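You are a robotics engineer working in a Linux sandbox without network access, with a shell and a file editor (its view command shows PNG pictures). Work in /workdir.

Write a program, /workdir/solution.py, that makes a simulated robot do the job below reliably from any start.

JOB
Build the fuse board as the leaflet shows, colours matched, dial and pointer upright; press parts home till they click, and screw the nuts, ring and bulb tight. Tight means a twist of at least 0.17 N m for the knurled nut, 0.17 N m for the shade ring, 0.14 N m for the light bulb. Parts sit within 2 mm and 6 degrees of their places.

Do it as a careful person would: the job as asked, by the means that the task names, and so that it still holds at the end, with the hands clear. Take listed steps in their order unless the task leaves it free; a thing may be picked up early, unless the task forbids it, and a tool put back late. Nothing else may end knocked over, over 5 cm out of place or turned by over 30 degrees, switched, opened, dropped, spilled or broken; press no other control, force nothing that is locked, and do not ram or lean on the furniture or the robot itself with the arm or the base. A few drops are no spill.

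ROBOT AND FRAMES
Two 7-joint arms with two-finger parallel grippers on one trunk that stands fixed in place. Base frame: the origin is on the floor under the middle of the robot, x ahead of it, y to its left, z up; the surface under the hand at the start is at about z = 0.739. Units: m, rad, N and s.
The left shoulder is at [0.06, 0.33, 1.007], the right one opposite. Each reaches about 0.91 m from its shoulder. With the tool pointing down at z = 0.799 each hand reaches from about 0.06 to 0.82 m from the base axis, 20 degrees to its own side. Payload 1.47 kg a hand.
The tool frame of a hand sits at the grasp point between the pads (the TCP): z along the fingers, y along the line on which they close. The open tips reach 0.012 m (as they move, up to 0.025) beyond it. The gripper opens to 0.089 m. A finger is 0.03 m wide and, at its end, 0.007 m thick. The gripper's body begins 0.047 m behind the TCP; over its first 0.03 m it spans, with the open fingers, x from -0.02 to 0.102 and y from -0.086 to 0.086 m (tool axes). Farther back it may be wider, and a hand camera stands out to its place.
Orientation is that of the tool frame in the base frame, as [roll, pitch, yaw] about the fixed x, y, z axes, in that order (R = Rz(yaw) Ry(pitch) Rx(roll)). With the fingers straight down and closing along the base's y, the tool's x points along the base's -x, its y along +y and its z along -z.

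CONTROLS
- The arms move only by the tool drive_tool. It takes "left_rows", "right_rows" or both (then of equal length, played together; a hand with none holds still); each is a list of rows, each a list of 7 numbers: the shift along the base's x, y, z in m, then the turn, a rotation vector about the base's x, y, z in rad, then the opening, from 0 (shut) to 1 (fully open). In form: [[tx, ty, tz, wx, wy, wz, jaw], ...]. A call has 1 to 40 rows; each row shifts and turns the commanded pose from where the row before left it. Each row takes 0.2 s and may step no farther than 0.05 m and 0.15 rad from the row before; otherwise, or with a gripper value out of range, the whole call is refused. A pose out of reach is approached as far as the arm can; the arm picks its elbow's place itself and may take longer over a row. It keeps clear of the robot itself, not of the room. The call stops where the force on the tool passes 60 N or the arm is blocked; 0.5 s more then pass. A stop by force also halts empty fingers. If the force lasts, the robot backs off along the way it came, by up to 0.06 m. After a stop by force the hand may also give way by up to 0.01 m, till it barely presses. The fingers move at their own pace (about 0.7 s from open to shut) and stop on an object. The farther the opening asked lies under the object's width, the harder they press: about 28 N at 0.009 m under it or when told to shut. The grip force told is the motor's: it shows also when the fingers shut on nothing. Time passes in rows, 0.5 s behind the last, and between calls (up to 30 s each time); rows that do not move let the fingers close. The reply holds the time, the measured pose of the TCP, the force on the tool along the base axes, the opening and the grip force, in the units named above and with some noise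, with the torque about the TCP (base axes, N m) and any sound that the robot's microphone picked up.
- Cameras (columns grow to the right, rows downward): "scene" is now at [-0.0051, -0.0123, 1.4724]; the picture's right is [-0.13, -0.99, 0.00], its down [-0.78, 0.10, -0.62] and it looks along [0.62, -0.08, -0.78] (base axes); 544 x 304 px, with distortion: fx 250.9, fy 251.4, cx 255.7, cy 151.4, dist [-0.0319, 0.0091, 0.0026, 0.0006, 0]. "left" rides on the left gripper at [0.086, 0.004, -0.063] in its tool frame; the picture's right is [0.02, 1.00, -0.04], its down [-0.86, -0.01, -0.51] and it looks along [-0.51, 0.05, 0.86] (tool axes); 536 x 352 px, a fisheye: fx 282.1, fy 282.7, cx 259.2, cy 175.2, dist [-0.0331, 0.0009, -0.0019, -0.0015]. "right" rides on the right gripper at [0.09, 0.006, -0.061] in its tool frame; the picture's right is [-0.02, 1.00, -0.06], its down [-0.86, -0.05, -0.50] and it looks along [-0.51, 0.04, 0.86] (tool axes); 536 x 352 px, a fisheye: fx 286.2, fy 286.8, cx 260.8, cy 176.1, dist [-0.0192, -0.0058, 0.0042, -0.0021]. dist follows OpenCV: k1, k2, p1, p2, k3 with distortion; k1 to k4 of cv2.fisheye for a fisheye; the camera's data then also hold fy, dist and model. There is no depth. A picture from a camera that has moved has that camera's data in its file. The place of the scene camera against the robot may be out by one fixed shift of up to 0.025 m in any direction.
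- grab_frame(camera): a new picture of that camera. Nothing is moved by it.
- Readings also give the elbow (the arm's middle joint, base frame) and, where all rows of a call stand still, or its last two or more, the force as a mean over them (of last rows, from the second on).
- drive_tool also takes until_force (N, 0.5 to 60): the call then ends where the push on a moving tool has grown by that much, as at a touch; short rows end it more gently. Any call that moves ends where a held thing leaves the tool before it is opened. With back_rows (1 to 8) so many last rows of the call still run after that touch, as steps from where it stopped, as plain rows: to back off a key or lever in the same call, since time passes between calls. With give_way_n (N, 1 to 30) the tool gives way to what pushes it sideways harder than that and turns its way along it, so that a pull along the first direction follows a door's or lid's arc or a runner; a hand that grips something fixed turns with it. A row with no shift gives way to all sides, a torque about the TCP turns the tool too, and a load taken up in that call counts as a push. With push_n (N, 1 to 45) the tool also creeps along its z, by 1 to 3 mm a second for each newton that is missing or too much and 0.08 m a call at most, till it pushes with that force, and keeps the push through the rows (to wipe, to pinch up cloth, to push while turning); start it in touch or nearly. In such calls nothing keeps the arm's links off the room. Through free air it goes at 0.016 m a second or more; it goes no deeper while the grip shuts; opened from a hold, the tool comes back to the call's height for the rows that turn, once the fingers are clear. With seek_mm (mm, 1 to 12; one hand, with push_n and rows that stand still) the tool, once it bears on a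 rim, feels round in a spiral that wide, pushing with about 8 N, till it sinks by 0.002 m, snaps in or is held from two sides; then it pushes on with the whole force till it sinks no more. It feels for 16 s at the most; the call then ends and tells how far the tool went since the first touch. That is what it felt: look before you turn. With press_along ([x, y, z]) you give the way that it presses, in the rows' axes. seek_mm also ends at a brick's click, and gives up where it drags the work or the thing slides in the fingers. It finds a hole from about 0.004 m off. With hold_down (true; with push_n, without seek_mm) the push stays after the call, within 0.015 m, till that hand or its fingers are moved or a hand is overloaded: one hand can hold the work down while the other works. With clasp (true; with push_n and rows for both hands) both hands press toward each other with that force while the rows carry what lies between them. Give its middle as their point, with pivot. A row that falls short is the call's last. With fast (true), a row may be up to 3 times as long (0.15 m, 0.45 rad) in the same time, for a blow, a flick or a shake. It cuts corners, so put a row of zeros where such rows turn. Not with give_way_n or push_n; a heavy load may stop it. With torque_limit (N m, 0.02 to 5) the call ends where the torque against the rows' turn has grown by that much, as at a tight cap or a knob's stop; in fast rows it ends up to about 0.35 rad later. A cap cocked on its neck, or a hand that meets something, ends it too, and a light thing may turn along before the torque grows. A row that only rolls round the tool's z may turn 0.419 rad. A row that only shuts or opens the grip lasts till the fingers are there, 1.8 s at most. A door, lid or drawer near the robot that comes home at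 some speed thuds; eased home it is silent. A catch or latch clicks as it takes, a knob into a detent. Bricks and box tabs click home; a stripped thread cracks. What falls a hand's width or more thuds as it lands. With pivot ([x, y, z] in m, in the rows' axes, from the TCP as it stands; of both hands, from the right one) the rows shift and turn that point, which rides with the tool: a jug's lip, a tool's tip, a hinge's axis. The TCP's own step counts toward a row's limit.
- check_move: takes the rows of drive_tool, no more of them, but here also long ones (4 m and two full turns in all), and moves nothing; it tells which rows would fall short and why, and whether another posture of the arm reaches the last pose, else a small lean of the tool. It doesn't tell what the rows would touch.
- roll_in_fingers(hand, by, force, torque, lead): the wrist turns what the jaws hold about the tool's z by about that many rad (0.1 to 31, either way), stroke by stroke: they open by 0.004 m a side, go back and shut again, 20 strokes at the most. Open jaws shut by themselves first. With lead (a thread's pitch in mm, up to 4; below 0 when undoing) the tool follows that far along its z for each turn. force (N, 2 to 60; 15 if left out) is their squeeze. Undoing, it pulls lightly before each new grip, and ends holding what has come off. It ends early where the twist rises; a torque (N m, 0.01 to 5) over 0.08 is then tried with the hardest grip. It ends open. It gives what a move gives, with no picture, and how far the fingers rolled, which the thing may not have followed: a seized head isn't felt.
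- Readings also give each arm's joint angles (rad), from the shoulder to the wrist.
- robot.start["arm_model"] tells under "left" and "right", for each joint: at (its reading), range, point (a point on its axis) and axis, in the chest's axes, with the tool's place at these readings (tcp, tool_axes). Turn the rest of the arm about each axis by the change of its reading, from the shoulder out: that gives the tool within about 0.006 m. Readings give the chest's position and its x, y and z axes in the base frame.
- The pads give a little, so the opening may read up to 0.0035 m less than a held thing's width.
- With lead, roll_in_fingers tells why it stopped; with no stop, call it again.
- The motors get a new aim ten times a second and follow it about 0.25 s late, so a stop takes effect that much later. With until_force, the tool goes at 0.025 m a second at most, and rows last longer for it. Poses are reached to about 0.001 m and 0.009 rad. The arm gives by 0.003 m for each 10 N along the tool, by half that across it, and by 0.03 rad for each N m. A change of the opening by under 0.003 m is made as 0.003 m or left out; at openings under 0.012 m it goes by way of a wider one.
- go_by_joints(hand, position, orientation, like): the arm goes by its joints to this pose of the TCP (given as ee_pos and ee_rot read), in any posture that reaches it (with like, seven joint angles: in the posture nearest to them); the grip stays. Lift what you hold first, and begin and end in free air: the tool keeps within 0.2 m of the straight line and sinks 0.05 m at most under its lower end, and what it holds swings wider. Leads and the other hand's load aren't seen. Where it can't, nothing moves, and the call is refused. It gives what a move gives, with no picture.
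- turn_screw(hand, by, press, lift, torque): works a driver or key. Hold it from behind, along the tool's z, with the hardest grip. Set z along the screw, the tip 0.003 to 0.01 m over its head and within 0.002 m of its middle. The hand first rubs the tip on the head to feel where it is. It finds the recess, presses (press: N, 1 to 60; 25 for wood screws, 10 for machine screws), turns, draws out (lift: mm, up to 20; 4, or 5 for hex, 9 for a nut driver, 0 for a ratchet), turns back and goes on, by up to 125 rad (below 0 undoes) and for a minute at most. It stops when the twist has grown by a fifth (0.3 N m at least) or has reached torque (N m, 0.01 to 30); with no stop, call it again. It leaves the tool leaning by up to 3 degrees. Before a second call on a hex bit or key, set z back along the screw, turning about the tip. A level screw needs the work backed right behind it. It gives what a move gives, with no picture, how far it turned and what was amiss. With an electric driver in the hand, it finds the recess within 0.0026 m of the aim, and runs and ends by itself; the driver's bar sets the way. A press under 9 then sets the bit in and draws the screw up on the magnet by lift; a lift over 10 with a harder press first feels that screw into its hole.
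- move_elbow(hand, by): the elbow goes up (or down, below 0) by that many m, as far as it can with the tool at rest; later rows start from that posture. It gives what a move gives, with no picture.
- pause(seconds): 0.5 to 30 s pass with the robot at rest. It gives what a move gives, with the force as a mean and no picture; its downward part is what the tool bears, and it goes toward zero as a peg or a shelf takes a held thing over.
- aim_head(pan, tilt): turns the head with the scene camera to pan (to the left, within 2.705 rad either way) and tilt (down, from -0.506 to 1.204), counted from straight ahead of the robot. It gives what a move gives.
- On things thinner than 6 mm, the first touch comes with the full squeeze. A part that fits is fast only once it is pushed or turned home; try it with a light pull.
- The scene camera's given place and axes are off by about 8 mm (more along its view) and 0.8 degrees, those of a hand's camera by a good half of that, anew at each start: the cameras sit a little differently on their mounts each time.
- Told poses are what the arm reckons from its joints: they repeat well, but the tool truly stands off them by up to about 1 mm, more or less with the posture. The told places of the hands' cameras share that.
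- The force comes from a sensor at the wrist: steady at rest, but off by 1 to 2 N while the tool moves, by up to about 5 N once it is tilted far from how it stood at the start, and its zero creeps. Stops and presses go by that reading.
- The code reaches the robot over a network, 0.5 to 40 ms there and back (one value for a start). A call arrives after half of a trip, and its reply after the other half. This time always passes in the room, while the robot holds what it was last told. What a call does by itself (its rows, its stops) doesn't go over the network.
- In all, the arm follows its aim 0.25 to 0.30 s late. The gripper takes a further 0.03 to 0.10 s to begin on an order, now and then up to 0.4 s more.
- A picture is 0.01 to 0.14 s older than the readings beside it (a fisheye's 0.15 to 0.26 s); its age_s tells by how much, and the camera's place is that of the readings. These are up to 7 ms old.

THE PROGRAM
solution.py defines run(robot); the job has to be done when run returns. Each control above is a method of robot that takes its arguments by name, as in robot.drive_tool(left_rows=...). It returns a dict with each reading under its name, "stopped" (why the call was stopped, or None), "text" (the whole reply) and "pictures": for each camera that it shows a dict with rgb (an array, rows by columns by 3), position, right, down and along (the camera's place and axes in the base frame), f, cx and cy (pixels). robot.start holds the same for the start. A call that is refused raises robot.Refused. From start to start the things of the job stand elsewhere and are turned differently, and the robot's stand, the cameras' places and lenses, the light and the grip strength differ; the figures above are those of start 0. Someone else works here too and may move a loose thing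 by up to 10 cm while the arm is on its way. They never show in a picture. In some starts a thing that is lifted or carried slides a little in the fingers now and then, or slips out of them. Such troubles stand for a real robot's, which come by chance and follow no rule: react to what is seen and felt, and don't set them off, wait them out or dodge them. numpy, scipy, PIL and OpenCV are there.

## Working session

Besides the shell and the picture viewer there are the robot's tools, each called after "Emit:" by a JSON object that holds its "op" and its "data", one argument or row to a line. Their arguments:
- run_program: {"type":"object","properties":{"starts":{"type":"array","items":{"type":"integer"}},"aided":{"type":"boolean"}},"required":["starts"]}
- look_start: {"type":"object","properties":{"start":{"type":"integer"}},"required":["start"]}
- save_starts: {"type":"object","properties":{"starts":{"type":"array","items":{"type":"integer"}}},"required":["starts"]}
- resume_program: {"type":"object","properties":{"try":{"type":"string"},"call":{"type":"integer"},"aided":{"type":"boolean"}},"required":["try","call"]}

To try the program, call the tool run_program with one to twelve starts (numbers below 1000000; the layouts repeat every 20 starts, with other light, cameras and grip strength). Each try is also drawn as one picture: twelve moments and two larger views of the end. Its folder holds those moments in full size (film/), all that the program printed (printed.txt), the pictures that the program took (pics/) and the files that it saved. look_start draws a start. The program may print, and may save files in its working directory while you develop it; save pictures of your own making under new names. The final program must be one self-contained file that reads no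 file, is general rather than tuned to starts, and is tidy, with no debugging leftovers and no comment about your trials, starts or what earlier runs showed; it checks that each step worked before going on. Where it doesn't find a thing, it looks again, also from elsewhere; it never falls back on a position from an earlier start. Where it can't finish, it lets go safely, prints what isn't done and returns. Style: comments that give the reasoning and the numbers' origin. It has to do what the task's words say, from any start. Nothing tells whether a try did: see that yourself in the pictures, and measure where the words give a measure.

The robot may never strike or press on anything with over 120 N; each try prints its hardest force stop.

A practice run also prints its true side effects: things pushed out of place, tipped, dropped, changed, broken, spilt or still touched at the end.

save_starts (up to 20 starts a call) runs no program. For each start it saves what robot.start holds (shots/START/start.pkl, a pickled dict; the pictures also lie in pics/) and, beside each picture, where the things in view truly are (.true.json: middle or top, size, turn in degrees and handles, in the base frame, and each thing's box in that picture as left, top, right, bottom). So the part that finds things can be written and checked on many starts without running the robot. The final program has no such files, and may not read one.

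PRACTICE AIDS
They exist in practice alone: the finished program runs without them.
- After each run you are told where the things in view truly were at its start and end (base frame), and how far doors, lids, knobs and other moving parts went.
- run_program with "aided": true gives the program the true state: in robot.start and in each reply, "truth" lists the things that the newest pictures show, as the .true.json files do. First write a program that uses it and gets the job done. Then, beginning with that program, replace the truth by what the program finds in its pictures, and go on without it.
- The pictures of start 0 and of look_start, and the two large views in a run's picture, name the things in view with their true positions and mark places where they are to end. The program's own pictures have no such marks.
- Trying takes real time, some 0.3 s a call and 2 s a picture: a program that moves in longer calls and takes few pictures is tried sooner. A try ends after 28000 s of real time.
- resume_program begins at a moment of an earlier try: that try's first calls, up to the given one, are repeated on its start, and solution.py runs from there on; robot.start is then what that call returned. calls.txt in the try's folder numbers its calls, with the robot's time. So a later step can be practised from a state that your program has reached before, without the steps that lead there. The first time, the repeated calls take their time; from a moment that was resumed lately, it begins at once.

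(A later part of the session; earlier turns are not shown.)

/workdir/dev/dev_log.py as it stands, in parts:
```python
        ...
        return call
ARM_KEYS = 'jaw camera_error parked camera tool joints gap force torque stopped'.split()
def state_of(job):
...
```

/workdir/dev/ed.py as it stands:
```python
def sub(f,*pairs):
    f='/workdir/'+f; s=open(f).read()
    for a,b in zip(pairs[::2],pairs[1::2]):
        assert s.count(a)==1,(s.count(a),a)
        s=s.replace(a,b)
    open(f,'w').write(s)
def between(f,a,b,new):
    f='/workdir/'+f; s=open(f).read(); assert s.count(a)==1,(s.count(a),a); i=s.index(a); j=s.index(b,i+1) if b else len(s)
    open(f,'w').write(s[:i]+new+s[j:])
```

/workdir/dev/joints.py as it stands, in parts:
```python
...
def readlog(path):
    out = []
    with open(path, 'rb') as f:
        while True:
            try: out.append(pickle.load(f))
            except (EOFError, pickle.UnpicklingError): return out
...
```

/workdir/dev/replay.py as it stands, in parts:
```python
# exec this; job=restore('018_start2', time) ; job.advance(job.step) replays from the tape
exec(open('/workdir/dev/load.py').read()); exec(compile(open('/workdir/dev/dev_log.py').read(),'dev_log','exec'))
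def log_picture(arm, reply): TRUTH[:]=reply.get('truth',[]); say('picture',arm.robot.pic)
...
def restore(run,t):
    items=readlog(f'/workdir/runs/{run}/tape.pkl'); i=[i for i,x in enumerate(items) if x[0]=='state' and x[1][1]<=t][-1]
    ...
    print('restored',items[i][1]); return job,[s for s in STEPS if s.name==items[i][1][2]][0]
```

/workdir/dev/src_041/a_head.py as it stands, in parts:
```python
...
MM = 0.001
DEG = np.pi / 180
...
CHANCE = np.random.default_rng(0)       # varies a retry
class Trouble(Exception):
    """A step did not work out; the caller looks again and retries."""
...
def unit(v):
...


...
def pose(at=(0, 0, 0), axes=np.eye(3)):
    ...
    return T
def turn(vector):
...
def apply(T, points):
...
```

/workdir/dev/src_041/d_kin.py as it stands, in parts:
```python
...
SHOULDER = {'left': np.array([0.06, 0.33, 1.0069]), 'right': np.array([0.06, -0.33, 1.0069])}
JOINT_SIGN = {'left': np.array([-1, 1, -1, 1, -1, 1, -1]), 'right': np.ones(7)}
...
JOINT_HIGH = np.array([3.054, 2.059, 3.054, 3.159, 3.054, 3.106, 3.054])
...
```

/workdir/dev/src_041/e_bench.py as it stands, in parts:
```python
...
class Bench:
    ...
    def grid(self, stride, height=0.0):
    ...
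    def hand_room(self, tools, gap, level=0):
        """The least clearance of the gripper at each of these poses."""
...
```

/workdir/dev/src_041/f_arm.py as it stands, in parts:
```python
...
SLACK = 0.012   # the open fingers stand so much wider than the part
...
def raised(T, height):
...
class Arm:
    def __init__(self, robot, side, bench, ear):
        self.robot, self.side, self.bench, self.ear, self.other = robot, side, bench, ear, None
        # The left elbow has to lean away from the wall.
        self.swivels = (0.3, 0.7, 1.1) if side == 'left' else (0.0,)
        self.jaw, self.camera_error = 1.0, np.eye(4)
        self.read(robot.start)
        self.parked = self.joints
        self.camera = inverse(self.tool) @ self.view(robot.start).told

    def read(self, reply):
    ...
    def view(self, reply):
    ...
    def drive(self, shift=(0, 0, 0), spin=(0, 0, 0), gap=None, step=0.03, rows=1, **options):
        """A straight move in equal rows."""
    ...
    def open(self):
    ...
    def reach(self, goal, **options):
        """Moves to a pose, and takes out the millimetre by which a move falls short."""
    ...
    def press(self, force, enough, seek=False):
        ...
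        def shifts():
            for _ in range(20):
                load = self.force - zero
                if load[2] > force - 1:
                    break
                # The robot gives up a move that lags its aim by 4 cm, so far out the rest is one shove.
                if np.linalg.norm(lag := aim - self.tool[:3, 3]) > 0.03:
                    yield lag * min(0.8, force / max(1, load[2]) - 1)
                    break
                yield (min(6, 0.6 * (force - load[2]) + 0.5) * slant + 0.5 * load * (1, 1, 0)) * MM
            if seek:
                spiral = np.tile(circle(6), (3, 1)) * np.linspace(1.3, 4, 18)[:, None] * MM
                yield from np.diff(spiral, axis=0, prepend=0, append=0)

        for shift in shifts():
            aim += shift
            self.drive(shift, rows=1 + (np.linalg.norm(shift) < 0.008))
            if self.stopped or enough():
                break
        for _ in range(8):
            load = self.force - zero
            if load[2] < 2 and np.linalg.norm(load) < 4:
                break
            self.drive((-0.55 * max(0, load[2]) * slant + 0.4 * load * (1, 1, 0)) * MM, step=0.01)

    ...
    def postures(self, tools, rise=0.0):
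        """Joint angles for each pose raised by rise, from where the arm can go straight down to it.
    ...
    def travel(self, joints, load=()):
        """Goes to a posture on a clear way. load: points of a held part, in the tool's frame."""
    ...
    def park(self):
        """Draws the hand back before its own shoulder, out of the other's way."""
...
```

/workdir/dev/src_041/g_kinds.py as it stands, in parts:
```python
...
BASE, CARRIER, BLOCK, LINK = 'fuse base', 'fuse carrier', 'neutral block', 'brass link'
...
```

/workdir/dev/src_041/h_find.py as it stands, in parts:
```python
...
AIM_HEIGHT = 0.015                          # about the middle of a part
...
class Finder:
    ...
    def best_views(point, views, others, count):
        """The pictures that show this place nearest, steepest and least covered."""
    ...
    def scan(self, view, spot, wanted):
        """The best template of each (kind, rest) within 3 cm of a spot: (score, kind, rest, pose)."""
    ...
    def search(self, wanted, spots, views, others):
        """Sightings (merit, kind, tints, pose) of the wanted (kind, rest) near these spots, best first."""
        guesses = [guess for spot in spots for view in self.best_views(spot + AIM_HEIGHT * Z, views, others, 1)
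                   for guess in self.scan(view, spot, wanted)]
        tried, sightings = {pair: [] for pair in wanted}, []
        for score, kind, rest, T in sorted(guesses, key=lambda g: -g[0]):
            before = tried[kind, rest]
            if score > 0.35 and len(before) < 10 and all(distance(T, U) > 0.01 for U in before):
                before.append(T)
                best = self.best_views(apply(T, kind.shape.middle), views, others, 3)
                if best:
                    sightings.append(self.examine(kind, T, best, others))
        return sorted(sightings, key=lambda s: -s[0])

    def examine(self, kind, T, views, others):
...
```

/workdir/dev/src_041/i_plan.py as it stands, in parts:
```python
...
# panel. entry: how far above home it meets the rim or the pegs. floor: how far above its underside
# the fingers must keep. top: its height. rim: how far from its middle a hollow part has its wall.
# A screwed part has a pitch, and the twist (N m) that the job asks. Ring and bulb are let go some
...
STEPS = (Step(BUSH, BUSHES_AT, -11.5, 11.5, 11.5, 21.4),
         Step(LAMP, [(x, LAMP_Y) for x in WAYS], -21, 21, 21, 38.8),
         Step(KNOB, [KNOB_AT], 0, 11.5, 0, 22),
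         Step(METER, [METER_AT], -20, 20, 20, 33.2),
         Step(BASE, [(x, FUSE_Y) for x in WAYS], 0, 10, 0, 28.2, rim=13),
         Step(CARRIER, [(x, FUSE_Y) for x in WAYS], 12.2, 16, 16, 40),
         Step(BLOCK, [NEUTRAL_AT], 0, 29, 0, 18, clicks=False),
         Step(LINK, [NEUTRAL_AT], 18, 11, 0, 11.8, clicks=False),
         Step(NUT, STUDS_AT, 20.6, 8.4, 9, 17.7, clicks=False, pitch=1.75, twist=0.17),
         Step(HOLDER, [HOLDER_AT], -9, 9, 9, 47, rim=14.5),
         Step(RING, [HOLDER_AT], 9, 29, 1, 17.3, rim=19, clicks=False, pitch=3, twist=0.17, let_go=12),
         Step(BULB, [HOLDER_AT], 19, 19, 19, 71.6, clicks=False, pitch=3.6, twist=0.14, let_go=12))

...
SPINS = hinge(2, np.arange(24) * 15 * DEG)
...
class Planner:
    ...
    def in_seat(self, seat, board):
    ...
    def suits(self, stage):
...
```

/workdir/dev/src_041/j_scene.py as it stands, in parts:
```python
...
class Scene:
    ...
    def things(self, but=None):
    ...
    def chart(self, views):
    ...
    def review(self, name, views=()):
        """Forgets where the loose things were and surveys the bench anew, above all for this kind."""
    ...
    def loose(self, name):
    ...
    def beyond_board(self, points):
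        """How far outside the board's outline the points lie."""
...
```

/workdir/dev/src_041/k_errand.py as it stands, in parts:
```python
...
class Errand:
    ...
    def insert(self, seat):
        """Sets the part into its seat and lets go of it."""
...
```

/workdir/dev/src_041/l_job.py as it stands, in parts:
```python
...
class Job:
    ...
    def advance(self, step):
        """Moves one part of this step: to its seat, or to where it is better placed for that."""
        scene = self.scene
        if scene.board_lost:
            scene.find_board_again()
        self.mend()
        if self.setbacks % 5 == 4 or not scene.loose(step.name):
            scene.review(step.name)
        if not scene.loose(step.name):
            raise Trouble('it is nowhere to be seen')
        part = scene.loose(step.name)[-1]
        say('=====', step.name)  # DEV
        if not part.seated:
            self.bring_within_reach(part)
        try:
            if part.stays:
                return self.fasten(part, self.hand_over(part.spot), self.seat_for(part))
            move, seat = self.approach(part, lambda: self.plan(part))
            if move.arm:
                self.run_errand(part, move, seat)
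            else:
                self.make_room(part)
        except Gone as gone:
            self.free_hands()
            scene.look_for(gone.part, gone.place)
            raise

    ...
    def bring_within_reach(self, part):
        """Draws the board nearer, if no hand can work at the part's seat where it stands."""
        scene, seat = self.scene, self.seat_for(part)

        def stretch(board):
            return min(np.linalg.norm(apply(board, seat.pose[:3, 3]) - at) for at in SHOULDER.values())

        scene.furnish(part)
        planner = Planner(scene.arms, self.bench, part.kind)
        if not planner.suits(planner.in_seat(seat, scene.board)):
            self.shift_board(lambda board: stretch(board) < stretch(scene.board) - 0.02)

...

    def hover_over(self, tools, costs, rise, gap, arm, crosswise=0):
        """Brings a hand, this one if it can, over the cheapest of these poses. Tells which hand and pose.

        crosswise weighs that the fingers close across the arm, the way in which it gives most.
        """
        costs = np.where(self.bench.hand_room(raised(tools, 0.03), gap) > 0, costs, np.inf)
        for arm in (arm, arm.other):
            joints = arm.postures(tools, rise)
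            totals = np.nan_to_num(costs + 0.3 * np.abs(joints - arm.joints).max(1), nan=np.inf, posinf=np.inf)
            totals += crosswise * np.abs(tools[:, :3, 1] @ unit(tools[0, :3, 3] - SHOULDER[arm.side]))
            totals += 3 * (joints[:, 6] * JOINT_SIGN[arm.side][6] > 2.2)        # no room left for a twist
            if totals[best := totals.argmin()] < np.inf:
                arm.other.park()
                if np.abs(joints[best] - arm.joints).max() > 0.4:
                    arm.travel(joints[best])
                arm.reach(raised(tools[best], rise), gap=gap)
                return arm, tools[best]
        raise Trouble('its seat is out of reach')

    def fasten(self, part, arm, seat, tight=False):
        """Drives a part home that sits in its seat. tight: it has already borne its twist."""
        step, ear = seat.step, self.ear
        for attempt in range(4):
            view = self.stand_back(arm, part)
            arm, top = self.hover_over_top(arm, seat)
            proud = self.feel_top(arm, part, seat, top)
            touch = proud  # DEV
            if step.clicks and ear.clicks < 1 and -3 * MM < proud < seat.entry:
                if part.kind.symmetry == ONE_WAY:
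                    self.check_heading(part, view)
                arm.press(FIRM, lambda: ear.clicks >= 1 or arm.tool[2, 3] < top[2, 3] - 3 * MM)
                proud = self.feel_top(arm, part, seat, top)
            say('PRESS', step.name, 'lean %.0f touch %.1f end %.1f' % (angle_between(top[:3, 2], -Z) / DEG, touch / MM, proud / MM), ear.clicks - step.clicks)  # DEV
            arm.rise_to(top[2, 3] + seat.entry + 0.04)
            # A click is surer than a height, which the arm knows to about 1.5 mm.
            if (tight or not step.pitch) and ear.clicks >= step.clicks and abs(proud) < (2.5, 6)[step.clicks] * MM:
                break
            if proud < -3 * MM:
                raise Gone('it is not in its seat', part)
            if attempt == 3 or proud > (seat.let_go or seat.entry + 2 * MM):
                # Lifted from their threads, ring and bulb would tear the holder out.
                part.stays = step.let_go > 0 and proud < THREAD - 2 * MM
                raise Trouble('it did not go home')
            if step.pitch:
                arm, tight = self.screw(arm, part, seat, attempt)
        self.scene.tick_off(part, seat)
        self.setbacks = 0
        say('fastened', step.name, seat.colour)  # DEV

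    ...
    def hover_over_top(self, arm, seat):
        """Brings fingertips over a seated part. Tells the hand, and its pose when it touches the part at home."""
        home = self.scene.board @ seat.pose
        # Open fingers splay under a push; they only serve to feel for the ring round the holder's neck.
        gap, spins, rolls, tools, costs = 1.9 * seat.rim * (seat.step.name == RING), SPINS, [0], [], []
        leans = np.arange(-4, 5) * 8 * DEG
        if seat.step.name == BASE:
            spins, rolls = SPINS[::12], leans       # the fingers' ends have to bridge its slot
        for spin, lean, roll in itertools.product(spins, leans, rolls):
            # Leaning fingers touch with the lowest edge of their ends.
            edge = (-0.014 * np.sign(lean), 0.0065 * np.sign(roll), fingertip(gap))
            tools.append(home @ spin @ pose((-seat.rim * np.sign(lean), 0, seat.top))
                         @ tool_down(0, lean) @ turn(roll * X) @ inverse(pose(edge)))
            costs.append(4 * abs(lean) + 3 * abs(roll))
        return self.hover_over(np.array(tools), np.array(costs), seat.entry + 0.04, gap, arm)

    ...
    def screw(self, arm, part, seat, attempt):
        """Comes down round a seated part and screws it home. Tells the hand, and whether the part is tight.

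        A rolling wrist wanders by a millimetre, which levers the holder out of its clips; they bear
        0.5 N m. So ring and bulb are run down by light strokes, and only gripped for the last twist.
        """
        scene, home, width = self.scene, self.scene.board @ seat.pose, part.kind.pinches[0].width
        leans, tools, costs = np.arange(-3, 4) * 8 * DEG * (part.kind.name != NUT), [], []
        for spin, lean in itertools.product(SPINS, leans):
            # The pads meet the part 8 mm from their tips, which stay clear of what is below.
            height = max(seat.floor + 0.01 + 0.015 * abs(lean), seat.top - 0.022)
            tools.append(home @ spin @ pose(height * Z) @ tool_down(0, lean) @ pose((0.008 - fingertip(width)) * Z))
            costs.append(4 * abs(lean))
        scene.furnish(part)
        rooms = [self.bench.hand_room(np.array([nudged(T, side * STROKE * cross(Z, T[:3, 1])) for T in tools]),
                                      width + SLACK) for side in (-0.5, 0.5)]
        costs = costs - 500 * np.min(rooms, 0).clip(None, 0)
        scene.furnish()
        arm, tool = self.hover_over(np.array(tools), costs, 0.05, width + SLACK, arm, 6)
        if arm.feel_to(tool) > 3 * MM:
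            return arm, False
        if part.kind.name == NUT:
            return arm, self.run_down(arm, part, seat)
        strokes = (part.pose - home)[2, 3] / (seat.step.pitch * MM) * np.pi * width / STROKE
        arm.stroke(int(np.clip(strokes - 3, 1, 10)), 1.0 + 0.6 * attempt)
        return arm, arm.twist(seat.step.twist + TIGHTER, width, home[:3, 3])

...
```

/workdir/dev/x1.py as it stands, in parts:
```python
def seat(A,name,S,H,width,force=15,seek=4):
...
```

```bash
cd /workdir && cat src/g_kinds.py | sed -n 1,125p; cat dev/ed.py
```

```text
# ---------------------------------------------------------------------------------------------
# The kinds of parts: how each can lie, how it looks then, and how it can be held.

ROUND, HALF_TURN, ONE_WAY = 0, 2, 1      # symmetry about the upright axis
PIXEL = 1.5 * MM                         # of a template
BUSH, LAMP, KNOB, METER = 'cable bush', 'pilot lamp', 'selector knob', 'voltmeter'
BASE, CARRIER, BLOCK, LINK = 'fuse base', 'fuse carrier', 'neutral block', 'brass link'
NUT, HOLDER, RING, BULB, STAND = 'knurled nut', 'lamp holder', 'shade ring', 'light bulb', 'bulb stand'
STUDS = 'studs'


class Pinch:
    """All ways for the pads to close on a part along one axis, as tool poses in the part's frame."""

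    def __init__(self, shape, axis, width, middle):
        cloud = np.vstack([shape.edges[:, :3], shape.skin[:, :3]])
        across = (cloud - middle) @ axis
        wider = cloud[np.abs(across) > width / 2 + 0.5 * MM]
        faces = [cloud[np.abs(across - side * width / 2) < 0.16 * MM] for side in (-1, 1)]
        x, tip = np.mgrid[-10:10.1:2.5, -12:16.1:1].reshape(2, -1, 1) * MM
        down = X if axis[2] else -Z
        tools, costs, leans = [], [], []
        for number, (y, lean) in enumerate(itertools.product((axis, -axis), np.arange(0, 360, 7.5) * DEG)):
            frame = pose(middle, np.c_[cross(y, down), y, down]) @ turn(lean * Y)
            # How far the points reach in from the edges of a pad, which is 30 mm wide.
            foul, *holds = (np.minimum(15 * MM - np.abs(p[:, 0] - x), tip - p[:, 2]).max(1, initial=-1) / MM
                            for p in (apply(inverse(frame), points) for points in (wider, *faces)))
            hold = np.minimum(*holds)
            good = (hold > 3.5) & (foul < -1.2)
            shifts = np.tile(np.eye(4), (good.sum(), 1, 1))
            shifts[:, 0, 3:], shifts[:, 2, 3:] = x[good], tip[good] - fingertip(width)
            tools.append(frame @ shifts)
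            costs.append(0.02 * (10 - hold[good]).clip(0) ** 2 + (12 * abs(x) + 6 * abs(tip - 4 * MM))[good, 0])
            leans.append(np.full(good.sum(), number))
        self.tools, self.costs, self.leans = map(np.concatenate, (tools, costs, leans))
        self.width = width


class Kind:
    def __init__(self, name, drawing, scale, symmetry, pinches, tips, lies=0):
        """pinches: (axis, width, middle) of the places where the part can be held.

        tips: (axis, degrees) by which it can lie tipped over; lies: how it usually does.
        """
        self.name, self.shape, self.symmetry, self.lies = name, drawing.scaled(scale), symmetry, lies
        self.rests = [self.resting(turn(axis * angle * DEG)) for axis, angle in ((Z, 0), *tips)]
        self.pinches = [Pinch(self.shape, axis, width * scale * MM, middle * scale * MM)
                        for axis, width, middle in pinches]
        self.templates = {}

    def resting(self, T):
        """The part, turned as in T, on the plane z = 0 with its middle over the origin."""
        T = pose(-T[:3, :3] @ self.shape.middle, T[:3, :3])
        return nudged(T, -apply(T, self.shape.outer)[:, 2].min() * Z)

    def looks(self, rest, slant):
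        """Poses and templates for an eye that leans by slant towards x.

        A template lists (layer, row, column) of 40 skin, 40 edge and 16 background samples.
        """
        if (rest, slant) not in self.templates:
            axes = turn(slant * Y)[:3, :3]
            eye = 0.28 * axes[:, 2] + AIM_HEIGHT * Z

            def flat(points):
                p = (points - eye) @ axes
                return p[:, :2] * -0.28 / p[:, 2:] / PIXEL

            def evenly(weights):
                return np.searchsorted(np.cumsum(weights) / weights.sum(), np.arange(0.5, 40) / 40)

            steps = 2 * int(self.shape.radius / (2 * MM))
            yaws = np.arange(steps) * 2 * np.pi / steps
            if abs(self.rests[rest][2, 2]) > 0.99:
                yaws = yaws[:steps // self.symmetry if self.symmetry else 1]
            poses, templates = [turn(yaw * Z) @ self.rests[rest] for yaw in yaws], []
            for T in poses:
                skin, areas, paints = self.shape.skin_seen(apply(inverse(T), eye))
                points, strokes = self.shape.edges_seen(apply(inverse(T), eye))
                edges = flat(apply(T, points))
                ways = flat(apply(T, points + strokes)) - edges
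                layers = EDGE_LAYER + np.round(np.arctan2(*ways.T) * 6 / np.pi) % 6
                templates.append(np.vstack([
                    np.c_[paints, flat(apply(T, skin))][evenly(areas)],
                    np.c_[layers, edges][evenly(np.linalg.norm(ways, axis=1))],
                    np.c_[np.full(16, GROUND), around(edges, 4 * MM / PIXEL)]]))
            self.templates[rest, slant] = poses, np.round(templates).astype('i4')
        return self.templates[rest, slant]


def around(points, margin):
    """Sixteen points just outside the convex outline of these."""
    hull = cv2.convexHull((points[:, None] + margin * circle(8)[:, :2]).reshape(-1, 2).astype('f4'))[:, 0]
    hull = np.vstack([hull, hull[0]])
    along = np.r_[0, np.cumsum(np.linalg.norm(np.diff(hull, axis=0), axis=1))]
    return np.stack([np.interp(np.arange(16) / 16 * along[-1], along, c) for c in hull.T], 1)


def make_kinds(scale):
    side, over = (Y, 90), (Y, 180)
    return {name: Kind(name, drawing, scale, *rest) for name, drawing, *rest in (
        (BUSH, draw_bush(), ROUND, [(Y, 26.6, 16 * Z), (Z, 21.4, 10.7 * Z)], [side, (Y, 70), over]),
        (LAMP, draw_lamp(), ROUND, [(Y, 29, 23 * Z), (Y, 25.9, 30 * Z), (Z, 37.6, 18.8 * Z)],
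         [(Y, 79), (Y, 102), over], 1),
        (KNOB, draw_knob(), ONE_WAY, [(X, 11, 13 * Z), (Y, 34, 2 * Y + 13 * Z), (Y, 36, Y + 8 * Z), (X, 34, 2 * Z)],
         [(Y, 121), (Y, -121), (X, 96), (X, -70), over]),
        (METER, draw_meter(), ONE_WAY, [(Y, 54, 26 * Z), (Y, 45, 10 * Z)], [side, (Y, 77), over]),
        (BASE, draw_base(), HALF_TURN, [(X, 32, 19 * Z), (Y, 78, 14 * Z), (Z, 28.2, 14.1 * Z)],
         [side, over, (X, 90)]),
        (CARRIER, draw_carrier(), HALF_TURN, [(X, 18.4, 29 * Z), (Y, 63, 18.5 * Z), (Z, 39, 19.5 * Z)],
         [side, (Y, 76), (Y, 103), over], 1),
        (BLOCK, draw_block(), HALF_TURN, [(X, 26, 9 * Z), (Z, 18, 9 * Z)], [side]),
        (LINK, draw_link(), HALF_TURN, [(X, 16, 6 * Z), (Z, 11.8, 5.9 * Z)], [side, over]),
        (NUT, draw_nut(), ROUND, [(Y, 24.5, 11 * Z), (Z, 17.7, 8.85 * Z)], [side, over, (Y, 43)]),
        (HOLDER, draw_holder(), ROUND, [(Y, 32.1, 35 * Z), (Y, 54, 13 * Z)], [(Y, 110), (Y, 42), side, over]),
        (RING, draw_ring(), ROUND, [(Y, 42.5, 8 * Z)], [side]),
        (BULB, draw_bulb(), ROUND, [(Y, 44.9, 51 * Z), (Z, 73.1, 36.55 * Z)], [(Y, 78)], 1),
        (STAND, draw_stand(), HALF_TURN, [], []),
        (STUDS, draw_studs(), HALF_TURN, [(Y, 69.7, 15 * Z)], []))}
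def sub(f,*pairs):
    f='/workdir/'+f; s=open(f).read()
    for a,b in zip(pairs[::2],pairs[1::2]):
        assert s.count(a)==1,(s.count(a),a)
        s=s.replace(a,b)
    open(f,'w').write(s)
def between(f,a,b,new):
    f='/workdir/'+f; s=open(f).read(); assert s.count(a)==1,(s.count(a),a); i=s.index(a); j=s.index(b,i+1) if b else len(s)
    open(f,'w').write(s[:i]+new+s[j:])
```

```bash
cd /workdir && cat > /tmp/t3.py <<'E'
exec(open('/workdir/dev/replay.py').read())
import sys
job,step=restore('041_start63',200); sc=job.scene; b=sc.bench
L=readlog('/workdir/runs/041_start63/log.pkl')
items=readlog('/workdir/runs/041_start63/tape.pkl'); print([x[1] for x in items if x[0]=='state'][:3])
views=[]
for side,reply,rep,err in L[:12]:
    arm=[a for a in sc.arms if a.side==side][0]; arm.read(rep); views.append(arm.view(reply))
F=sc.finder; kind=sc.kinds[CARRIER]
sc.parts=[]; sc.chart(views)
spots = b.grid(16)[cv2.blur((b.maps[0] == 0).astype('f4'), (41, 41))[::16, ::16] > 0.05]
spots = spots[sc.beyond_board(spots) > -0.02]
spots = spots[np.min([np.linalg.norm((spots - at)[:, :2], axis=1) for at in SHOULDER.values()], 0) < 0.93]
g=[guess for spot in spots for view in F.best_views(spot + AIM_HEIGHT * Z, views, sc.things(), 1) for guess in F.scan(view, spot, [(kind,1)])]
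for s,k,r,T in sorted(g,key=lambda g:-g[0])[:24]:
    bv=F.best_views(apply(T, kind.shape.middle), views, sc.things(), 3)
    print('%.3f'%s, apply(T,k.shape.middle)[:2], '%.2f'%F.examine(kind,T,bv,sc.things())[0] if bv else None)
E
python3 /tmp/t3.py; grep -h "found" runs/04[01]_*/printed.txt | grep -v again | awk '{k=$2" "$3; m=$(NF-2); if (m<0.62) print k, m}' | sort | uniq -c | awk '{a[$2" "$3]=a[$2" "$3]" "$4"x"$1} END{for(k in a) print k, a[k]}'
```

```text
restored (137, 191.0, 'pilot lamp')
[(42, 51.4, 'cable bush'), (78, 111.6, 'cable bush'), (114, 154.2, 'pilot lamp')]
0.852 [0.7096 0.4703] 0.79
0.827 [0.7101 0.4709] 0.78
0.812 [0.7063 0.4687] 0.79
0.791 [0.2569 0.2919] 0.78
0.768 [ 0.8222 -0.5724] 0.57
0.762 [ 0.8208 -0.5332] 0.53
0.761 [ 0.8207 -0.5812] 0.55
0.757 [ 0.8182 -0.4912] 0.49
0.752 [ 0.8258 -0.7377] 0.51
0.752 [0.2606 0.2918] 0.64
0.742 [ 0.8268 -0.7401] 0.51
0.740 [ 0.827  -0.8217] 0.52
0.732 [ 0.8202 -0.6142] 0.54
0.732 [ 0.8264 -0.7877] 0.50
0.730 [ 0.8193 -0.5834] 0.54
0.728 [ 0.3273 -0.213 ] 0.49
0.726 [ 0.8229 -0.5372] 0.53
0.721 [0.5494 0.3802] 0.76
0.711 [ 0.821  -0.7118] 0.46
0.698 [ 0.3233 -0.2174] 0.49
0.695 [ 0.8938 -0.0265] 0.42
0.694 [0.2594 0.2881] 0.79
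0.693 [0.5508 0.3827] 0.73
0.690 [ 0.4636 -0.1665] 0.48
knurled nut  0.44x1 0.49x1 0.50x2 0.52x1 0.53x1 0.56x1 0.60x1 0.61x1
fuse carrier  0.57x1
bulb stand  0.36x1 0.38x1 0.41x1 0.43x3 0.45x1 0.46x2 0.47x2 0.48x2 0.49x2 0.50x1 0.51x4 0.52x2 0.53x2 0.54x2 0.56x1 0.58x1 0.59x2
pilot lamp  0.58x1 0.60x1
voltmeter [0.5773  0.59x1
shade ring  0.39x1 0.42x1 0.44x1 0.46x1 0.50x1 0.52x2 0.53x1 0.55x1 0.56x1 0.58x3 0.59x3 0.60x1
lamp holder  0.56x1
brass link  0.42x1 0.56x1
```

```bash
cd /workdir && cat > /tmp/e1.py <<'E'
import sys; sys.path.insert(0,'/workdir/dev')
from ed import *
sub('src/h_find.py', "len(before) < 10 and", "len(before) < 24 and")
sub('src/i_plan.py',
 "-21, 21, 21, 38.8)", "-21, 21, 21, 39.1)",
 "0, 11.5, 0, 22)", "0, 11.5, 0, 23)",
 "-20, 20, 20, 33.2)", "-20, 20, 20, 34)",
 "0, 10, 0, 28.2, rim=13)", "0, 10, 0, 28.4, rim=13)",
 "12.2, 16, 16, 40)", "12.2, 16, 16, 41)",
 "0, 29, 0, 18, clicks", "0, 29, 0, 18.2, clicks",
 "18, 11, 0, 11.8, clicks", "18, 11, 0, 12.3, clicks",
 "20.6, 8.4, 9, 17.7, clicks", "20.6, 8.4, 9, 18.7, clicks",
 "-9, 9, 9, 47, rim", "-9, 9, 9, 47.4, rim",
 "9, 29, 1, 17.3, rim", "9, 29, 1, 17.6, rim",
 "19, 19, 19, 71.6, clicks", "19, 19, 19, 71.9, clicks",
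 "top: its height. rim:", "top: its height to the touch. rim:",
)
sub('src/f_arm.py',
 "        self.jaw, self.camera_error = 1.0, np.eye(4)\n",
 "        self.jaw, self.camera_error = 1.0, np.eye(4)\n        self.bias = 0.0         # how much higher than the pictures tell this arm finds things by touch\n",
 """self.tool[:3, 3]) > 0.03:
                    yield lag * min(0.8, force""", """self.tool[:3, 3]) > 0.026:
                    yield lag * min(1.1, force""",
 "self.drive(shift, rows=1 + (np.linalg.norm(shift) < 0.008))", "self.drive(shift, step=0.05, rows=1 + (np.linalg.norm(shift) < 0.008))",
)
sub('dev/dev_log.py', "ARM_KEYS = 'jaw ", "ARM_KEYS = 'bias jaw ")
E
python3 /tmp/e1.py; grep -n "seat.top\|\.top\b" src/*.py | grep -v "bench.top\|self.top"; python3 dev/presses.py 041 | tail -30
```

```text
src/j_scene.py:18:            length * scale * MM for length in (step.entry, step.floor, step.top, step.rim, step.let_go))
src/l_job.py:368:            tools.append(home @ spin @ pose((-seat.rim * np.sign(lean), 0, seat.top))
src/l_job.py:390:            height = max(seat.floor + 0.01 + 0.015 * abs(lean), seat.top - 0.022)
cable bush | 61:1.5>0.4 13N; 61:1.4>0.3 21N; 62:0.7>-0.5 12N; 62:0.7>-0.4 20N; 63:1.2>0.2 12N; 63:1.4>0.2 14N; 64:3.1>1.9 13N; 64:2.9>1.8 7N; 66:1.6>0.5 31N; 66:1.3>0.3 33N; 67:1.4>0.3 13N; 67:1.4>0.2 22N; 68:0.4>-0.7 34N; 68:0.7>-0.9 34N; 70:1.2>-0.1 16N; 70:1.2>-0.1 14N; 71:1.3>0.1 18N; 71:1.3>0.3 12N; 72:1.0>-0.4 36N; 72:0.7>-0.5 40N
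pilot lamp | 61:1.6>0.5 11N; 61:L8 2.0>0.5 10N; 61:1.6>0.4 12N; 62:0.9>-0.3 32N; 62:0.9>-0.3 24N; 62:L8 1.0>-0.1 21N; 63:1.6>0.6 27N; 63:L8 1.9>0.6 27N; 63:1.5>0.5 23N; 64:4.0>3.0 32N; 64:4.1>2.9 30N; 64:1.1>-0.0 31N; 66:0.9>-0.3 13N; 66:L8 1.0>-0.1 17N; 66:L16 1.1>-0.1 14N; 67:1.6>0.3 12N; 67:L8 1.5>0.4 11N; 67:1.5>0.4 11N; 68:0.5>-0.5 34N; 68:0.6>-0.4 20N; 68:0.5>-0.7 20N; 70:1.3>0.3 26N; 70:1.3>0.2 18N; 70:1.4>0.4 30N; 71:L8 1.5>0.3 28N; 71:L16 1.3>0.5 21N; 71:L8 1.4>0.2 26N; 72:1.1>0.1 12N; 72:0.6>0.6 0N; 72:1.2>-0.1 20N
selector knob | 61:2.3>1.4 32N; 62:1.7>0.5 32N; 63:L16 2.8>1.3 27N; 64:4.3>3.3 18N; 66:L8 2.6>1.6 27N; 67:2.7>1.1 14N; 68:1.2>0.1 38N; 70:1.7>0.6 11N; 71:1.9>0.7 36N; 72:1.9>0.6 33N
voltmeter | 61:2.2>1.1 36N; 62:1.4>0.3 13N; 63:1.9>0.5 6N; 64:1.6>0.5 34N; 66:1.5>0.3 33N; 67:2.3>1.0 25N; 68:1.0>0.0 38N; 70:2.0>0.7 13N; 71:1.7>0.6 10N; 72:1.6>0.2 23N
fuse base | 61:1.8>0.4 22N; 61:1.4>0.6 22N; 61:1.4>0.5 19N; 62:1.1>-0.3 14N; 62:1.0>-0.3 18N; 62:0.9>-0.2 19N; 63:1.5>0.6 17N; 63:1.4>0.3 16N; 63:1.7>0.3 18N; 64:1.1>-0.1 17N; 64:3.7>2.5 20N; 64:1.0>-0.1 20N; 66:0.8>-0.1 20N; 66:1.0>-0.3 19N; 66:1.0>0.0 18N; 67:1.7>0.6 18N; 67:L8 1.6>1.7 32N !-1; 67:L8 1.5>1.6 33N !-1; 67:L8 1.6>1.6 32N !-1; 67:L8 1.5>2.0 33N !-1; 67:L8 1.5>1.8 32N !-1; 67:L8 1.6>1.9 33N !-1; 67:L8 1.7>1.9 32N !-1; 67:L8 1.7>1.7 32N !-1; 67:L8 1.5>1.8 33N !-1; 67:L8 1.6>1.6 34N !-1; 67:L8 1.7>1.9 32N !-1; 67:L8 1.5>1.8 32N !-1; 67:L8 1.7>1.8 32N !-1; 67:L8 1.6>1.8 33N !-1; 67:L8 1.6>1.5 32N !-1; 67:L8 1.5>2.0 33N !-1; 67:1.6>0.3 20N; 67:L8 1.7>1.7 34N !-1; 67:L8 1.6>1.8 33N !-1; 67:L8 1.6>1.9 32N !-1; 67:L8 1.8>1.7 33N !-1; 67:L8 1.7>1.6 34N !-1; 67:L8 1.5>1.8 32N !-1; 67:L8 1.7>2.0 32N !-1; 67:L8 1.7>1.7 33N !-1; 67:L8 1.6>1.7 34N !-1; 67:L8 1.7>1.8 34N !-1; 67:L8 1.5>1.9 34N !-1; 67:L8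 1.7>1.8 33N !-1; 67:L8 1.7>2.0 34N !-1; 67:L8 1.4>1.8 34N !-1; 67:L8 1.6>1.6 34N !-1; 67:L8 1.8>1.8 34N !-1; 67:1.6>0.5 20N; 68:0.7>-0.7 16N; 68:0.6>-0.7 16N; 68:0.5>-0.6 18N; 70:1.4>0.4 20N; 70:1.4>0.4 15N; 70:1.3>0.1 18N; 71:1.3>0.0 18N; 71:1.4>0.2 17N; 71:1.3>0.1 18N; 72:1.2>-0.1 22N; 72:1.1>0.0 18N; 72:1.0>-0.2 15N
fuse carrier | 61:10.4>1.4 14N; 61:10.5>1.2 17N; 61:10.9>1.0 15N; 62:10.2>0.7 21N; 62:10.5>0.5 18N s8; 62:10.0>0.6 21N; 63:11.3>1.1 25N; 63:11.5>1.0 26N; 63:11.5>1.3 22N; 64:13.0>3.3 21N; 64:12.6>3.4 22N; 64:13.1>3.6 16N; 66:9.7>0.7 16N; 66:9.8>0.4 21N s7; 66:10.3>0.6 17N; 67:12.1>1.8 14N; 67:11.8>1.4 17N; 67:11.5>1.4 17N; 68:9.4>-0.2 11N; 68:5.2>-0.5 9N; 68:9.7>-0.3 10N; 70:9.6>1.1 22N; 70:9.7>0.9 21N; 70:9.8>1.2 22N; 71:11.1>1.5 28N; 71:10.9>1.2 19N s7; 71:10.8>1.2 20N; 72:7.0>0.6 19N; 72:6.2>0.9 14N; 72:10.3>0.9 17N
neutral block | 61:0.7>0.7 0N; 62:-0.2>-0.2 0N; 63:0.2>0.2 0N; 64:2.2>2.2 -0N; 66:-0.1>-0.1 1N; 67:0.4>0.4 2N; 68:-0.5>-0.5 1N; 70:0.4>0.4 1N; 71:0.4>0.4 1N; 72:0.0>0.0 1N
brass link | 61:0.9>0.9 0N; 62:0.0>0.0 0N; 63:0.4>0.4 1N; 64:L8 0.4>0.4 2N; 66:0.8>0.8 -1N; 67:0.7>0.7 2N; 68:0.7>0.7 0N; 70:0.7>0.7 1N; 71:0.8>0.8 1N; 72:0.3>0.3 0N
knurled nut | 61:1.5>1.5 1N; 61:1.3>1.3 1N; 62:0.6>0.6 0N; 62:0.6>0.6 -0N; 63:1.2>1.2 1N; 63:1.2>1.2 -0N; 64:4.8>4.8 0N; 64:3.3>3.3 -0N; 64:3.2>3.2 -0N; 64:3.1>3.1 0N; 64:3.0>3.0 0N; 64:3.2>3.2 0N; 64:3.3>3.3 -0N; 64:3.1>3.1 -0N; 66:1.4>1.4 -0N; 66:1.2>1.2 -0N; 67:1.4>1.4 2N; 67:1.4>1.4 3N; 68:0.3>0.3 1N; 68:1.1>1.1 0N; 70:0.8>0.8 0N; 70:0.9>0.9 -1N; 71:1.2>1.2 1N; 71:1.0>1.0 -1N; 72:0.6>0.6 1N; 72:0.8>0.8 0N
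lamp holder | 61:2.0>0.6 17N; 62:L8 1.5>0.2 27N; 63:1.9>0.7 31N; 66:L16 2.0>2.2 26N !-1; 66:L16 1.9>2.2 26N !-1; 66:L16 2.0>2.2 25N !-1; 66:L16 2.0>0.9 25N; 67:1.6>0.7 20N; 68:1.0>-0.4 19N; 70:1.5>0.2 29N; 71:L8 1.8>0.5 15N; 72:L8 1.4>1.6 28N !-1; 72:L8 1.6>0.6 34N
shade ring | 61:6.2>6.2 1N; 61:0.5>0.5 1N; 61:0.5>0.5 1N; 62:L16 2.8>2.8 0N; 62:L16 0.9>0.9 0N; 62:L16 -1.5>-1.5 3N; 62:L16 -3.2>-3.2 0N; 62:-0.1>-0.1 -0N; 62:-0.1>-0.1 -0N; 63:4.8>4.8 1N; 63:0.6>0.6 1N; 66:L16 1.8>1.8 -0N; 66:L16 0.6>0.6 -0N; 66:L16 -0.8>-0.8 -0N; 66:L16 -2.7>-2.7 1N; 66:L16 -2.1>-2.1 -1N; 66:L16 -2.9>-2.9 0N; 66:L16 -2.8>-2.8 2N; 66:L16 -2.6>-2.6 -0N; 66:L16 -2.7>-2.7 1N; 66:L16 -2.5>-2.5 0N; 67:5.6>5.6 3N; 67:0.8>0.8 3N; 68:4.3>4.3 1N; 68:0.2>0.2 1N; 68:-0.6>-0.6 1N; 70:5.5>5.5 0N; 70:1.4>1.4 -0N; 70:0.2>0.2 -0N; 71:L8 2.9>2.9 1N; 71:L8 0.7>0.7 1N; 71:L8 -0.9>-0.9 0N; 71:L8 -1.4>-1.4 2N; 72:L8 3.4>3.4 1N; 72:L8 -0.7>-0.7 0N; 72:L8 -1.6>-1.6 1N
light bulb | 62:8.5>8.5 -0N; 62:0.4>0.4 0N; 62:-0.2>-0.2 -0N; 63:8.8>8.8 0N; 63:0.2>0.2 -0N; 66:L16 8.2>8.2 0N; 66:L16 1.0>1.0 1N; 66:L16 0.7>0.7 0N; 67:8.0>8.0 2N; 67:2.1>2.1 2N; 67:0.4>0.4 2N; 68:L24 8.8>8.8 -0N; 68:L24 0.7>0.7 -0N; 70:6.3>6.3 -0N; 70:0.0>0.0 0N; 71:L16 9.3>9.3 0N; 71:L16 0.8>0.8 1N; 72:L16 6.4>6.4 1N; 72:L16 0.4>0.4 1N
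```

```bash
cd /workdir && cat > /tmp/e2.py <<'E'
import sys; sys.path.insert(0,'/workdir/dev')
from ed import *
between('src/l_job.py', "    def hover_over(self", "    def fasten(self", '''    def hover_over(self, tools, costs, rise, gap, arm, crosswise=0, twist=0):
        """Brings a hand, this one if it can, over the cheapest of these poses. Tells which hand and pose.

        crosswise weighs that the fingers close across the arm, the way in which it gives most.
        twist is how far the wrist should still be able to turn.
        """
        costs = costs + 0.2 * self.setbacks * CHANCE.random(len(costs))
        costs[self.bench.hand_room(raised(tools, 0.03), gap) <= 0] = np.inf
        for arm in (arm, arm.other):
            joints = arm.postures(tools, rise)
            totals = np.nan_to_num(costs + 0.3 * np.abs(joints - arm.joints).max(1), nan=np.inf, posinf=np.inf)
            totals += crosswise * np.abs(tools[:, :3, 1] @ unit(tools[0, :3, 3] - SHOULDER[arm.side]))
            totals += 3 * (joints[:, 6] * JOINT_SIGN[arm.side][6] + twist > JOINT_HIGH[6])
            if totals[best := totals.argmin()] < np.inf:
                arm.other.park()
                if np.abs(joints[best] - arm.joints).max() > 0.4:
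                    arm.travel(joints[best])
                arm.reach(raised(tools[best], rise), gap=gap)
                return arm, raised(tools[best], arm.bias)
        raise Trouble('it is out of reach')

''')
sub('src/l_job.py',
 "0.05, width + SLACK, arm, 6)", "0.05, width + SLACK, arm, 6, 0.8)",
 """        leans = np.arange(-4, 5) * 8 * DEG
        if seat.step.name == BASE:
            spins, rolls = SPINS[::12], leans       # the fingers' ends have to bridge its slot
""", """        leans, rim = np.arange(-4, 5) * 8 * DEG, seat.rim * (gap == 0)
        if seat.step.name == BASE:
            spins, leans, rolls = SPINS[::12], [0], leans       # the fingers' ends have to bridge its slot
""",
 "pose((-seat.rim * np.sign(lean), 0, seat.top))", "pose((-rim * np.sign(lean), 0, seat.top))",
 """            # A click is surer than a height, which the arm knows to about 1.5 mm.
            if (tight or not step.pitch) and ear.clicks >= step.clicks and abs(proud) < (2.5, 6)[step.clicks] * MM:
                break
""", """            # A click is surer than a height, and teaches the arm what it misjudges heights by.
            leeway = 6 if step.clicks else 2.5 + min(2, self.setbacks / 2)
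            if (tight or not step.pitch) and ear.clicks >= step.clicks and abs(proud) < leeway * MM:
                arm.bias += proud / 2 * step.clicks
                break
""",
 "        part = scene.loose(step.name)[-1]\n", "        part = sorted(scene.loose(step.name), key=lambda part: part.seated)[-1]\n",
 """        if not part.seated:
            self.bring_within_reach(part)
""", """        self.bring_within_reach(part)
""",
 '''"""Draws the board nearer, if no hand can work at the part's seat where it stands."""''',
 '''"""Draws the board nearer, if no hand can work at the part's seat, or a stretched one keeps failing there."""''',
 """        if not planner.suits(planner.in_seat(seat, scene.board)):
            self.shift_board""", """        if (self.setbacks % 5 == 3 and stretch(scene.board) > 0.72 if part.seated
                else not planner.suits(planner.in_seat(seat, scene.board))):
            self.shift_board""",
 """        if self.setbacks % 5 == 4 or not scene.loose(step.name):
            scene.review(step.name)
""", """        if self.setbacks % 5 == 4 or not scene.loose(step.name):
            self.setbacks += self.setbacks % 5 == 4
            scene.review(step.name)
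""",
)
sub('src/i_plan.py', "0, 10, 0, 28.4, rim=13)", "0, 10, 0, 28.4)")
E
python3 /tmp/e2.py; grep -n "JOINT_HIGH =" -A1 src/d_kin.py; grep -n "JOINT_HIGH" src/d_kin.py; grep -n "def furnish" -A22 src/e_bench.py; for r in 040 041; do grep -h "PRESS fuse base" runs/${r}_*/printed.txt | awk '{print $5}' | sort | uniq -c; done; grep -h "PRESS fuse base" runs/03*/printed.txt | awk '{print $5, $NF}' | sort | uniq -c
```

```text
10:JOINT_HIGH = np.array([3.054, 2.059, 3.054, 3.159, 3.054, 3.106, 3.054])
11-UPPER_ARM, FOREARM = np.array([0.0525, 0, 0.293]), np.array([-0.0775, 0, 0.3425])
10:JOINT_HIGH = np.array([3.054, 2.059, 3.054, 3.159, 3.054, 3.106, 3.054])
35:    return ((angles > JOINT_LOW + 0.1) & (angles < JOINT_HIGH - 0.1)).all(1)
126:    def furnish(self, things, taken=()):
127-        """Makes the height maps, widened for fingers, gripper and arm, with these (shape, pose).
128-
129-        taken: things that are about to be picked up, and so are in nobody's way.
130-        """
131-        known = self.stamp(things)
132-        unknown = np.where(cv2.dilate(known + self.stamp(taken), disc(5)) > 0, 0, self.clear)
133-        # What was never seen through is taken to rise like the leaflet: by 3 in 2 from its front
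134-        # edge, and steeply from its sides.
135-        seen, rows = unknown == 0, np.arange(MAP_SIZE[0], dtype='f4')[:, None]
136-        behind = (rows - np.maximum(np.maximum.accumulate(rows * seen), seen.argmax(0))).clip(0)
137-        inside = cv2.distanceTransform((~seen).astype('u1'), cv2.DIST_L2, 3)
138-        ramp = (0.012 + np.minimum(1.5 * behind, 4 * inside) * CELL).astype('f4')
139-        fine = np.maximum(cv2.dilate(known, disc(1)), np.minimum(unknown, ramp))
140-        self.maps = fine, cv2.dilate(fine, disc(4)), cv2.dilate(fine, disc(4), iterations=5)
141-
142-    def free_spots(self, radius):
143-        """Roomy places to set a part down: handy for the left arm, for the right, and for both."""
144-        grid = self.grid(1)
145-        room = cv2.distanceTransform((self.maps[0] == 0).astype('u1'), cv2.DIST_L2, 5) * CELL - radius
146-        awkward = [np.abs(np.linalg.norm((grid - at)[..., :2], axis=2) - 0.42) for at in SHOULDER.values()]
147-        walled = (grid @ self.wall[0] - self.wall[1] + 0.25).clip(0)
148-        worth = room.clip(None, 0.07) - (room < 0.02) - 0.2 * walled - 0.03 * np.abs(grid[..., 1])
     29 0
      1 16
     30 0
     32 8
     30 0 0
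```

```bash
cd /workdir && grep -n "PRESS fuse base lean 16" runs/040_*/printed.txt; f=$(grep -l "PRESS fuse base lean 16" runs/040_*/printed.txt); n=$(grep -n "PRESS fuse base lean 16" $f | cut -d: -f1); sed -n "$((n-26)),$((n))p" $f | cut -c1-170
```

```text
runs/040_start20/printed.txt:906:    PRESS fuse base lean 16 touch 0.8 end -0.3 0
 891.1 l drive d=[-0.5, 0.1, -58.4] [653.0, -101.8, 835.6] F [0.1, 0.6, -0.5] g30.4 
 891.9 l drive d=[0.3, -0.2, 0.4] [653.3, -102.3, 836.1] F [0.4, -0.3, -1.2] g30.4 
 892.9 l drive until_force=4 d=[-0.0, 0.3, -8.1] [652.7, -102.1, 828.4] F [0.6, 0.4, -1.1] g30.4 
 895.2 l drive until_force=4 d=[0.6, 0.1, -13.8] [653.6, -102.4, 816.2] F [0.2, 0.4, -0.1] g30.4 stopped in row 7 (left hand): FORCE
    insert left 1.6 of 9.4
 896.4 l drive d=[0.0, 0.0, 0.0] [653.6, -102.4, 816.2] F [0.4, 0.3, 0.1] g30.0 
 897.3 l drive d=[0.0, 0.0, 0.0] [653.6, -102.4, 816.2] F [0.4, 0.1, 0.0] g35.5 
 898.7 l drive d=[0.0, 0.0, 48.7] [653.8, -102.1, 865.1] F [0.5, -0.2, -0.2] g35.5 
 899.8 l drive d=[0.0, 0.0, 0.0] [653.6, -102.2, 864.7] F [0.4, 0.0, -0.2] g88.3 
 900.6 l drive d=[0.0, 0.0, 0.0] [653.6, -102.2, 864.8] F [0.4, -0.1, -0.2] g88.3 
    picture 72 real 981 cpu 49
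    board moved [-0.  -0.3] 0.0 agree 0.77
    seated TRUE-est(tool) [ 0.7  0.  -0.2] tilt 0 yaw -87.0/-87
 903.4 l go_by [658.1, -102.3, 877.1] F [0.6, 0.0, -0.4] g88.3 
 904.7 l drive d=[-0.2, 0.2, 0.7] [657.7, -101.8, 878.5] F [0.3, 0.1, -0.1] g0.0 
 905.5 l drive d=[0.2, -0.3, -0.7] [657.5, -101.9, 878.4] F [0.2, -0.1, -0.1] g0.0 
 906.3 l drive d=[0.4, -0.2, -0.6] [658.3, -102.1, 877.1] F [0.4, 0.1, 0.0] g0.0 
 908.6 l drive until_force=4 d=[-0.4, 0.0, -43.1] [658.3, -102.6, 833.6] F [0.3, 0.2, -0.1] g0.0 
 910.5 l drive until_force=4 d=[-0.4, 0.5, -9.2] [658.1, -102.4, 829.2] F [0.2, 0.1, 0.6] g0.0 stopped in row 5 (left hand): FORCE
 911.5 l drive d=[-2.2, 1.6, -6.0] [657.6, -101.7, 829.2] F [1.9, -0.9, 5.7] g0.0 
 912.5 l drive d=[-1.3, 1.1, -6.0] [657.5, -101.5, 829.1] F [2.8, -1.1, 10.7] g0.0 
 913.4 l drive d=[-0.9, 1.0, -6.0] [657.7, -101.9, 828.1] F [2.3, -0.7, 16.2] g0.0  heard: snap
 914.2 l drive d=[4.0, -2.6, 8.6] [658.0, -102.0, 828.1] F [-1.2, 0.7, 8.6] g0.0 
 915.0 l drive d=[1.0, -0.9, 4.4] [658.2, -102.3, 828.1] F [-3.3, 1.9, 5.7] g0.0 
 915.8 l drive d=[-0.4, -0.0, 2.8] [658.2, -102.3, 828.1] F [-0.1, 0.3, 2.2] g0.0 
 916.9 l drive until_force=4 d=[-0.3, 0.2, -3.7] [658.0, -102.1, 828.1] F [0.2, 0.0, 1.1] g0.0 stopped in row 2 (left hand): FORCE
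    PRESS fuse base lean 16 touch 0.8 end -0.3 0
```

```bash
cd /workdir && cat > /tmp/t4.py <<'E'
exec(open('/workdir/dev/replay.py').read())
for run,t0,t1,side in (('040_start20',910,911,'left'),):
  for c,k,rep in readlog(f'/workdir/runs/{run}/tape.pkl'):
    if isinstance(rep,dict) and 'clock' in rep and t0<rep['clock']<t1:
        print(Rotation.from_euler('xyz',rep[side+'_ee_rot']).as_matrix())
E
python3 /tmp/t4.py
```

```text
[[-0.0592  0.9581  0.2803]
 [ 0.9982  0.0568  0.0166]
 [-0.      0.2808 -0.9598]]
```

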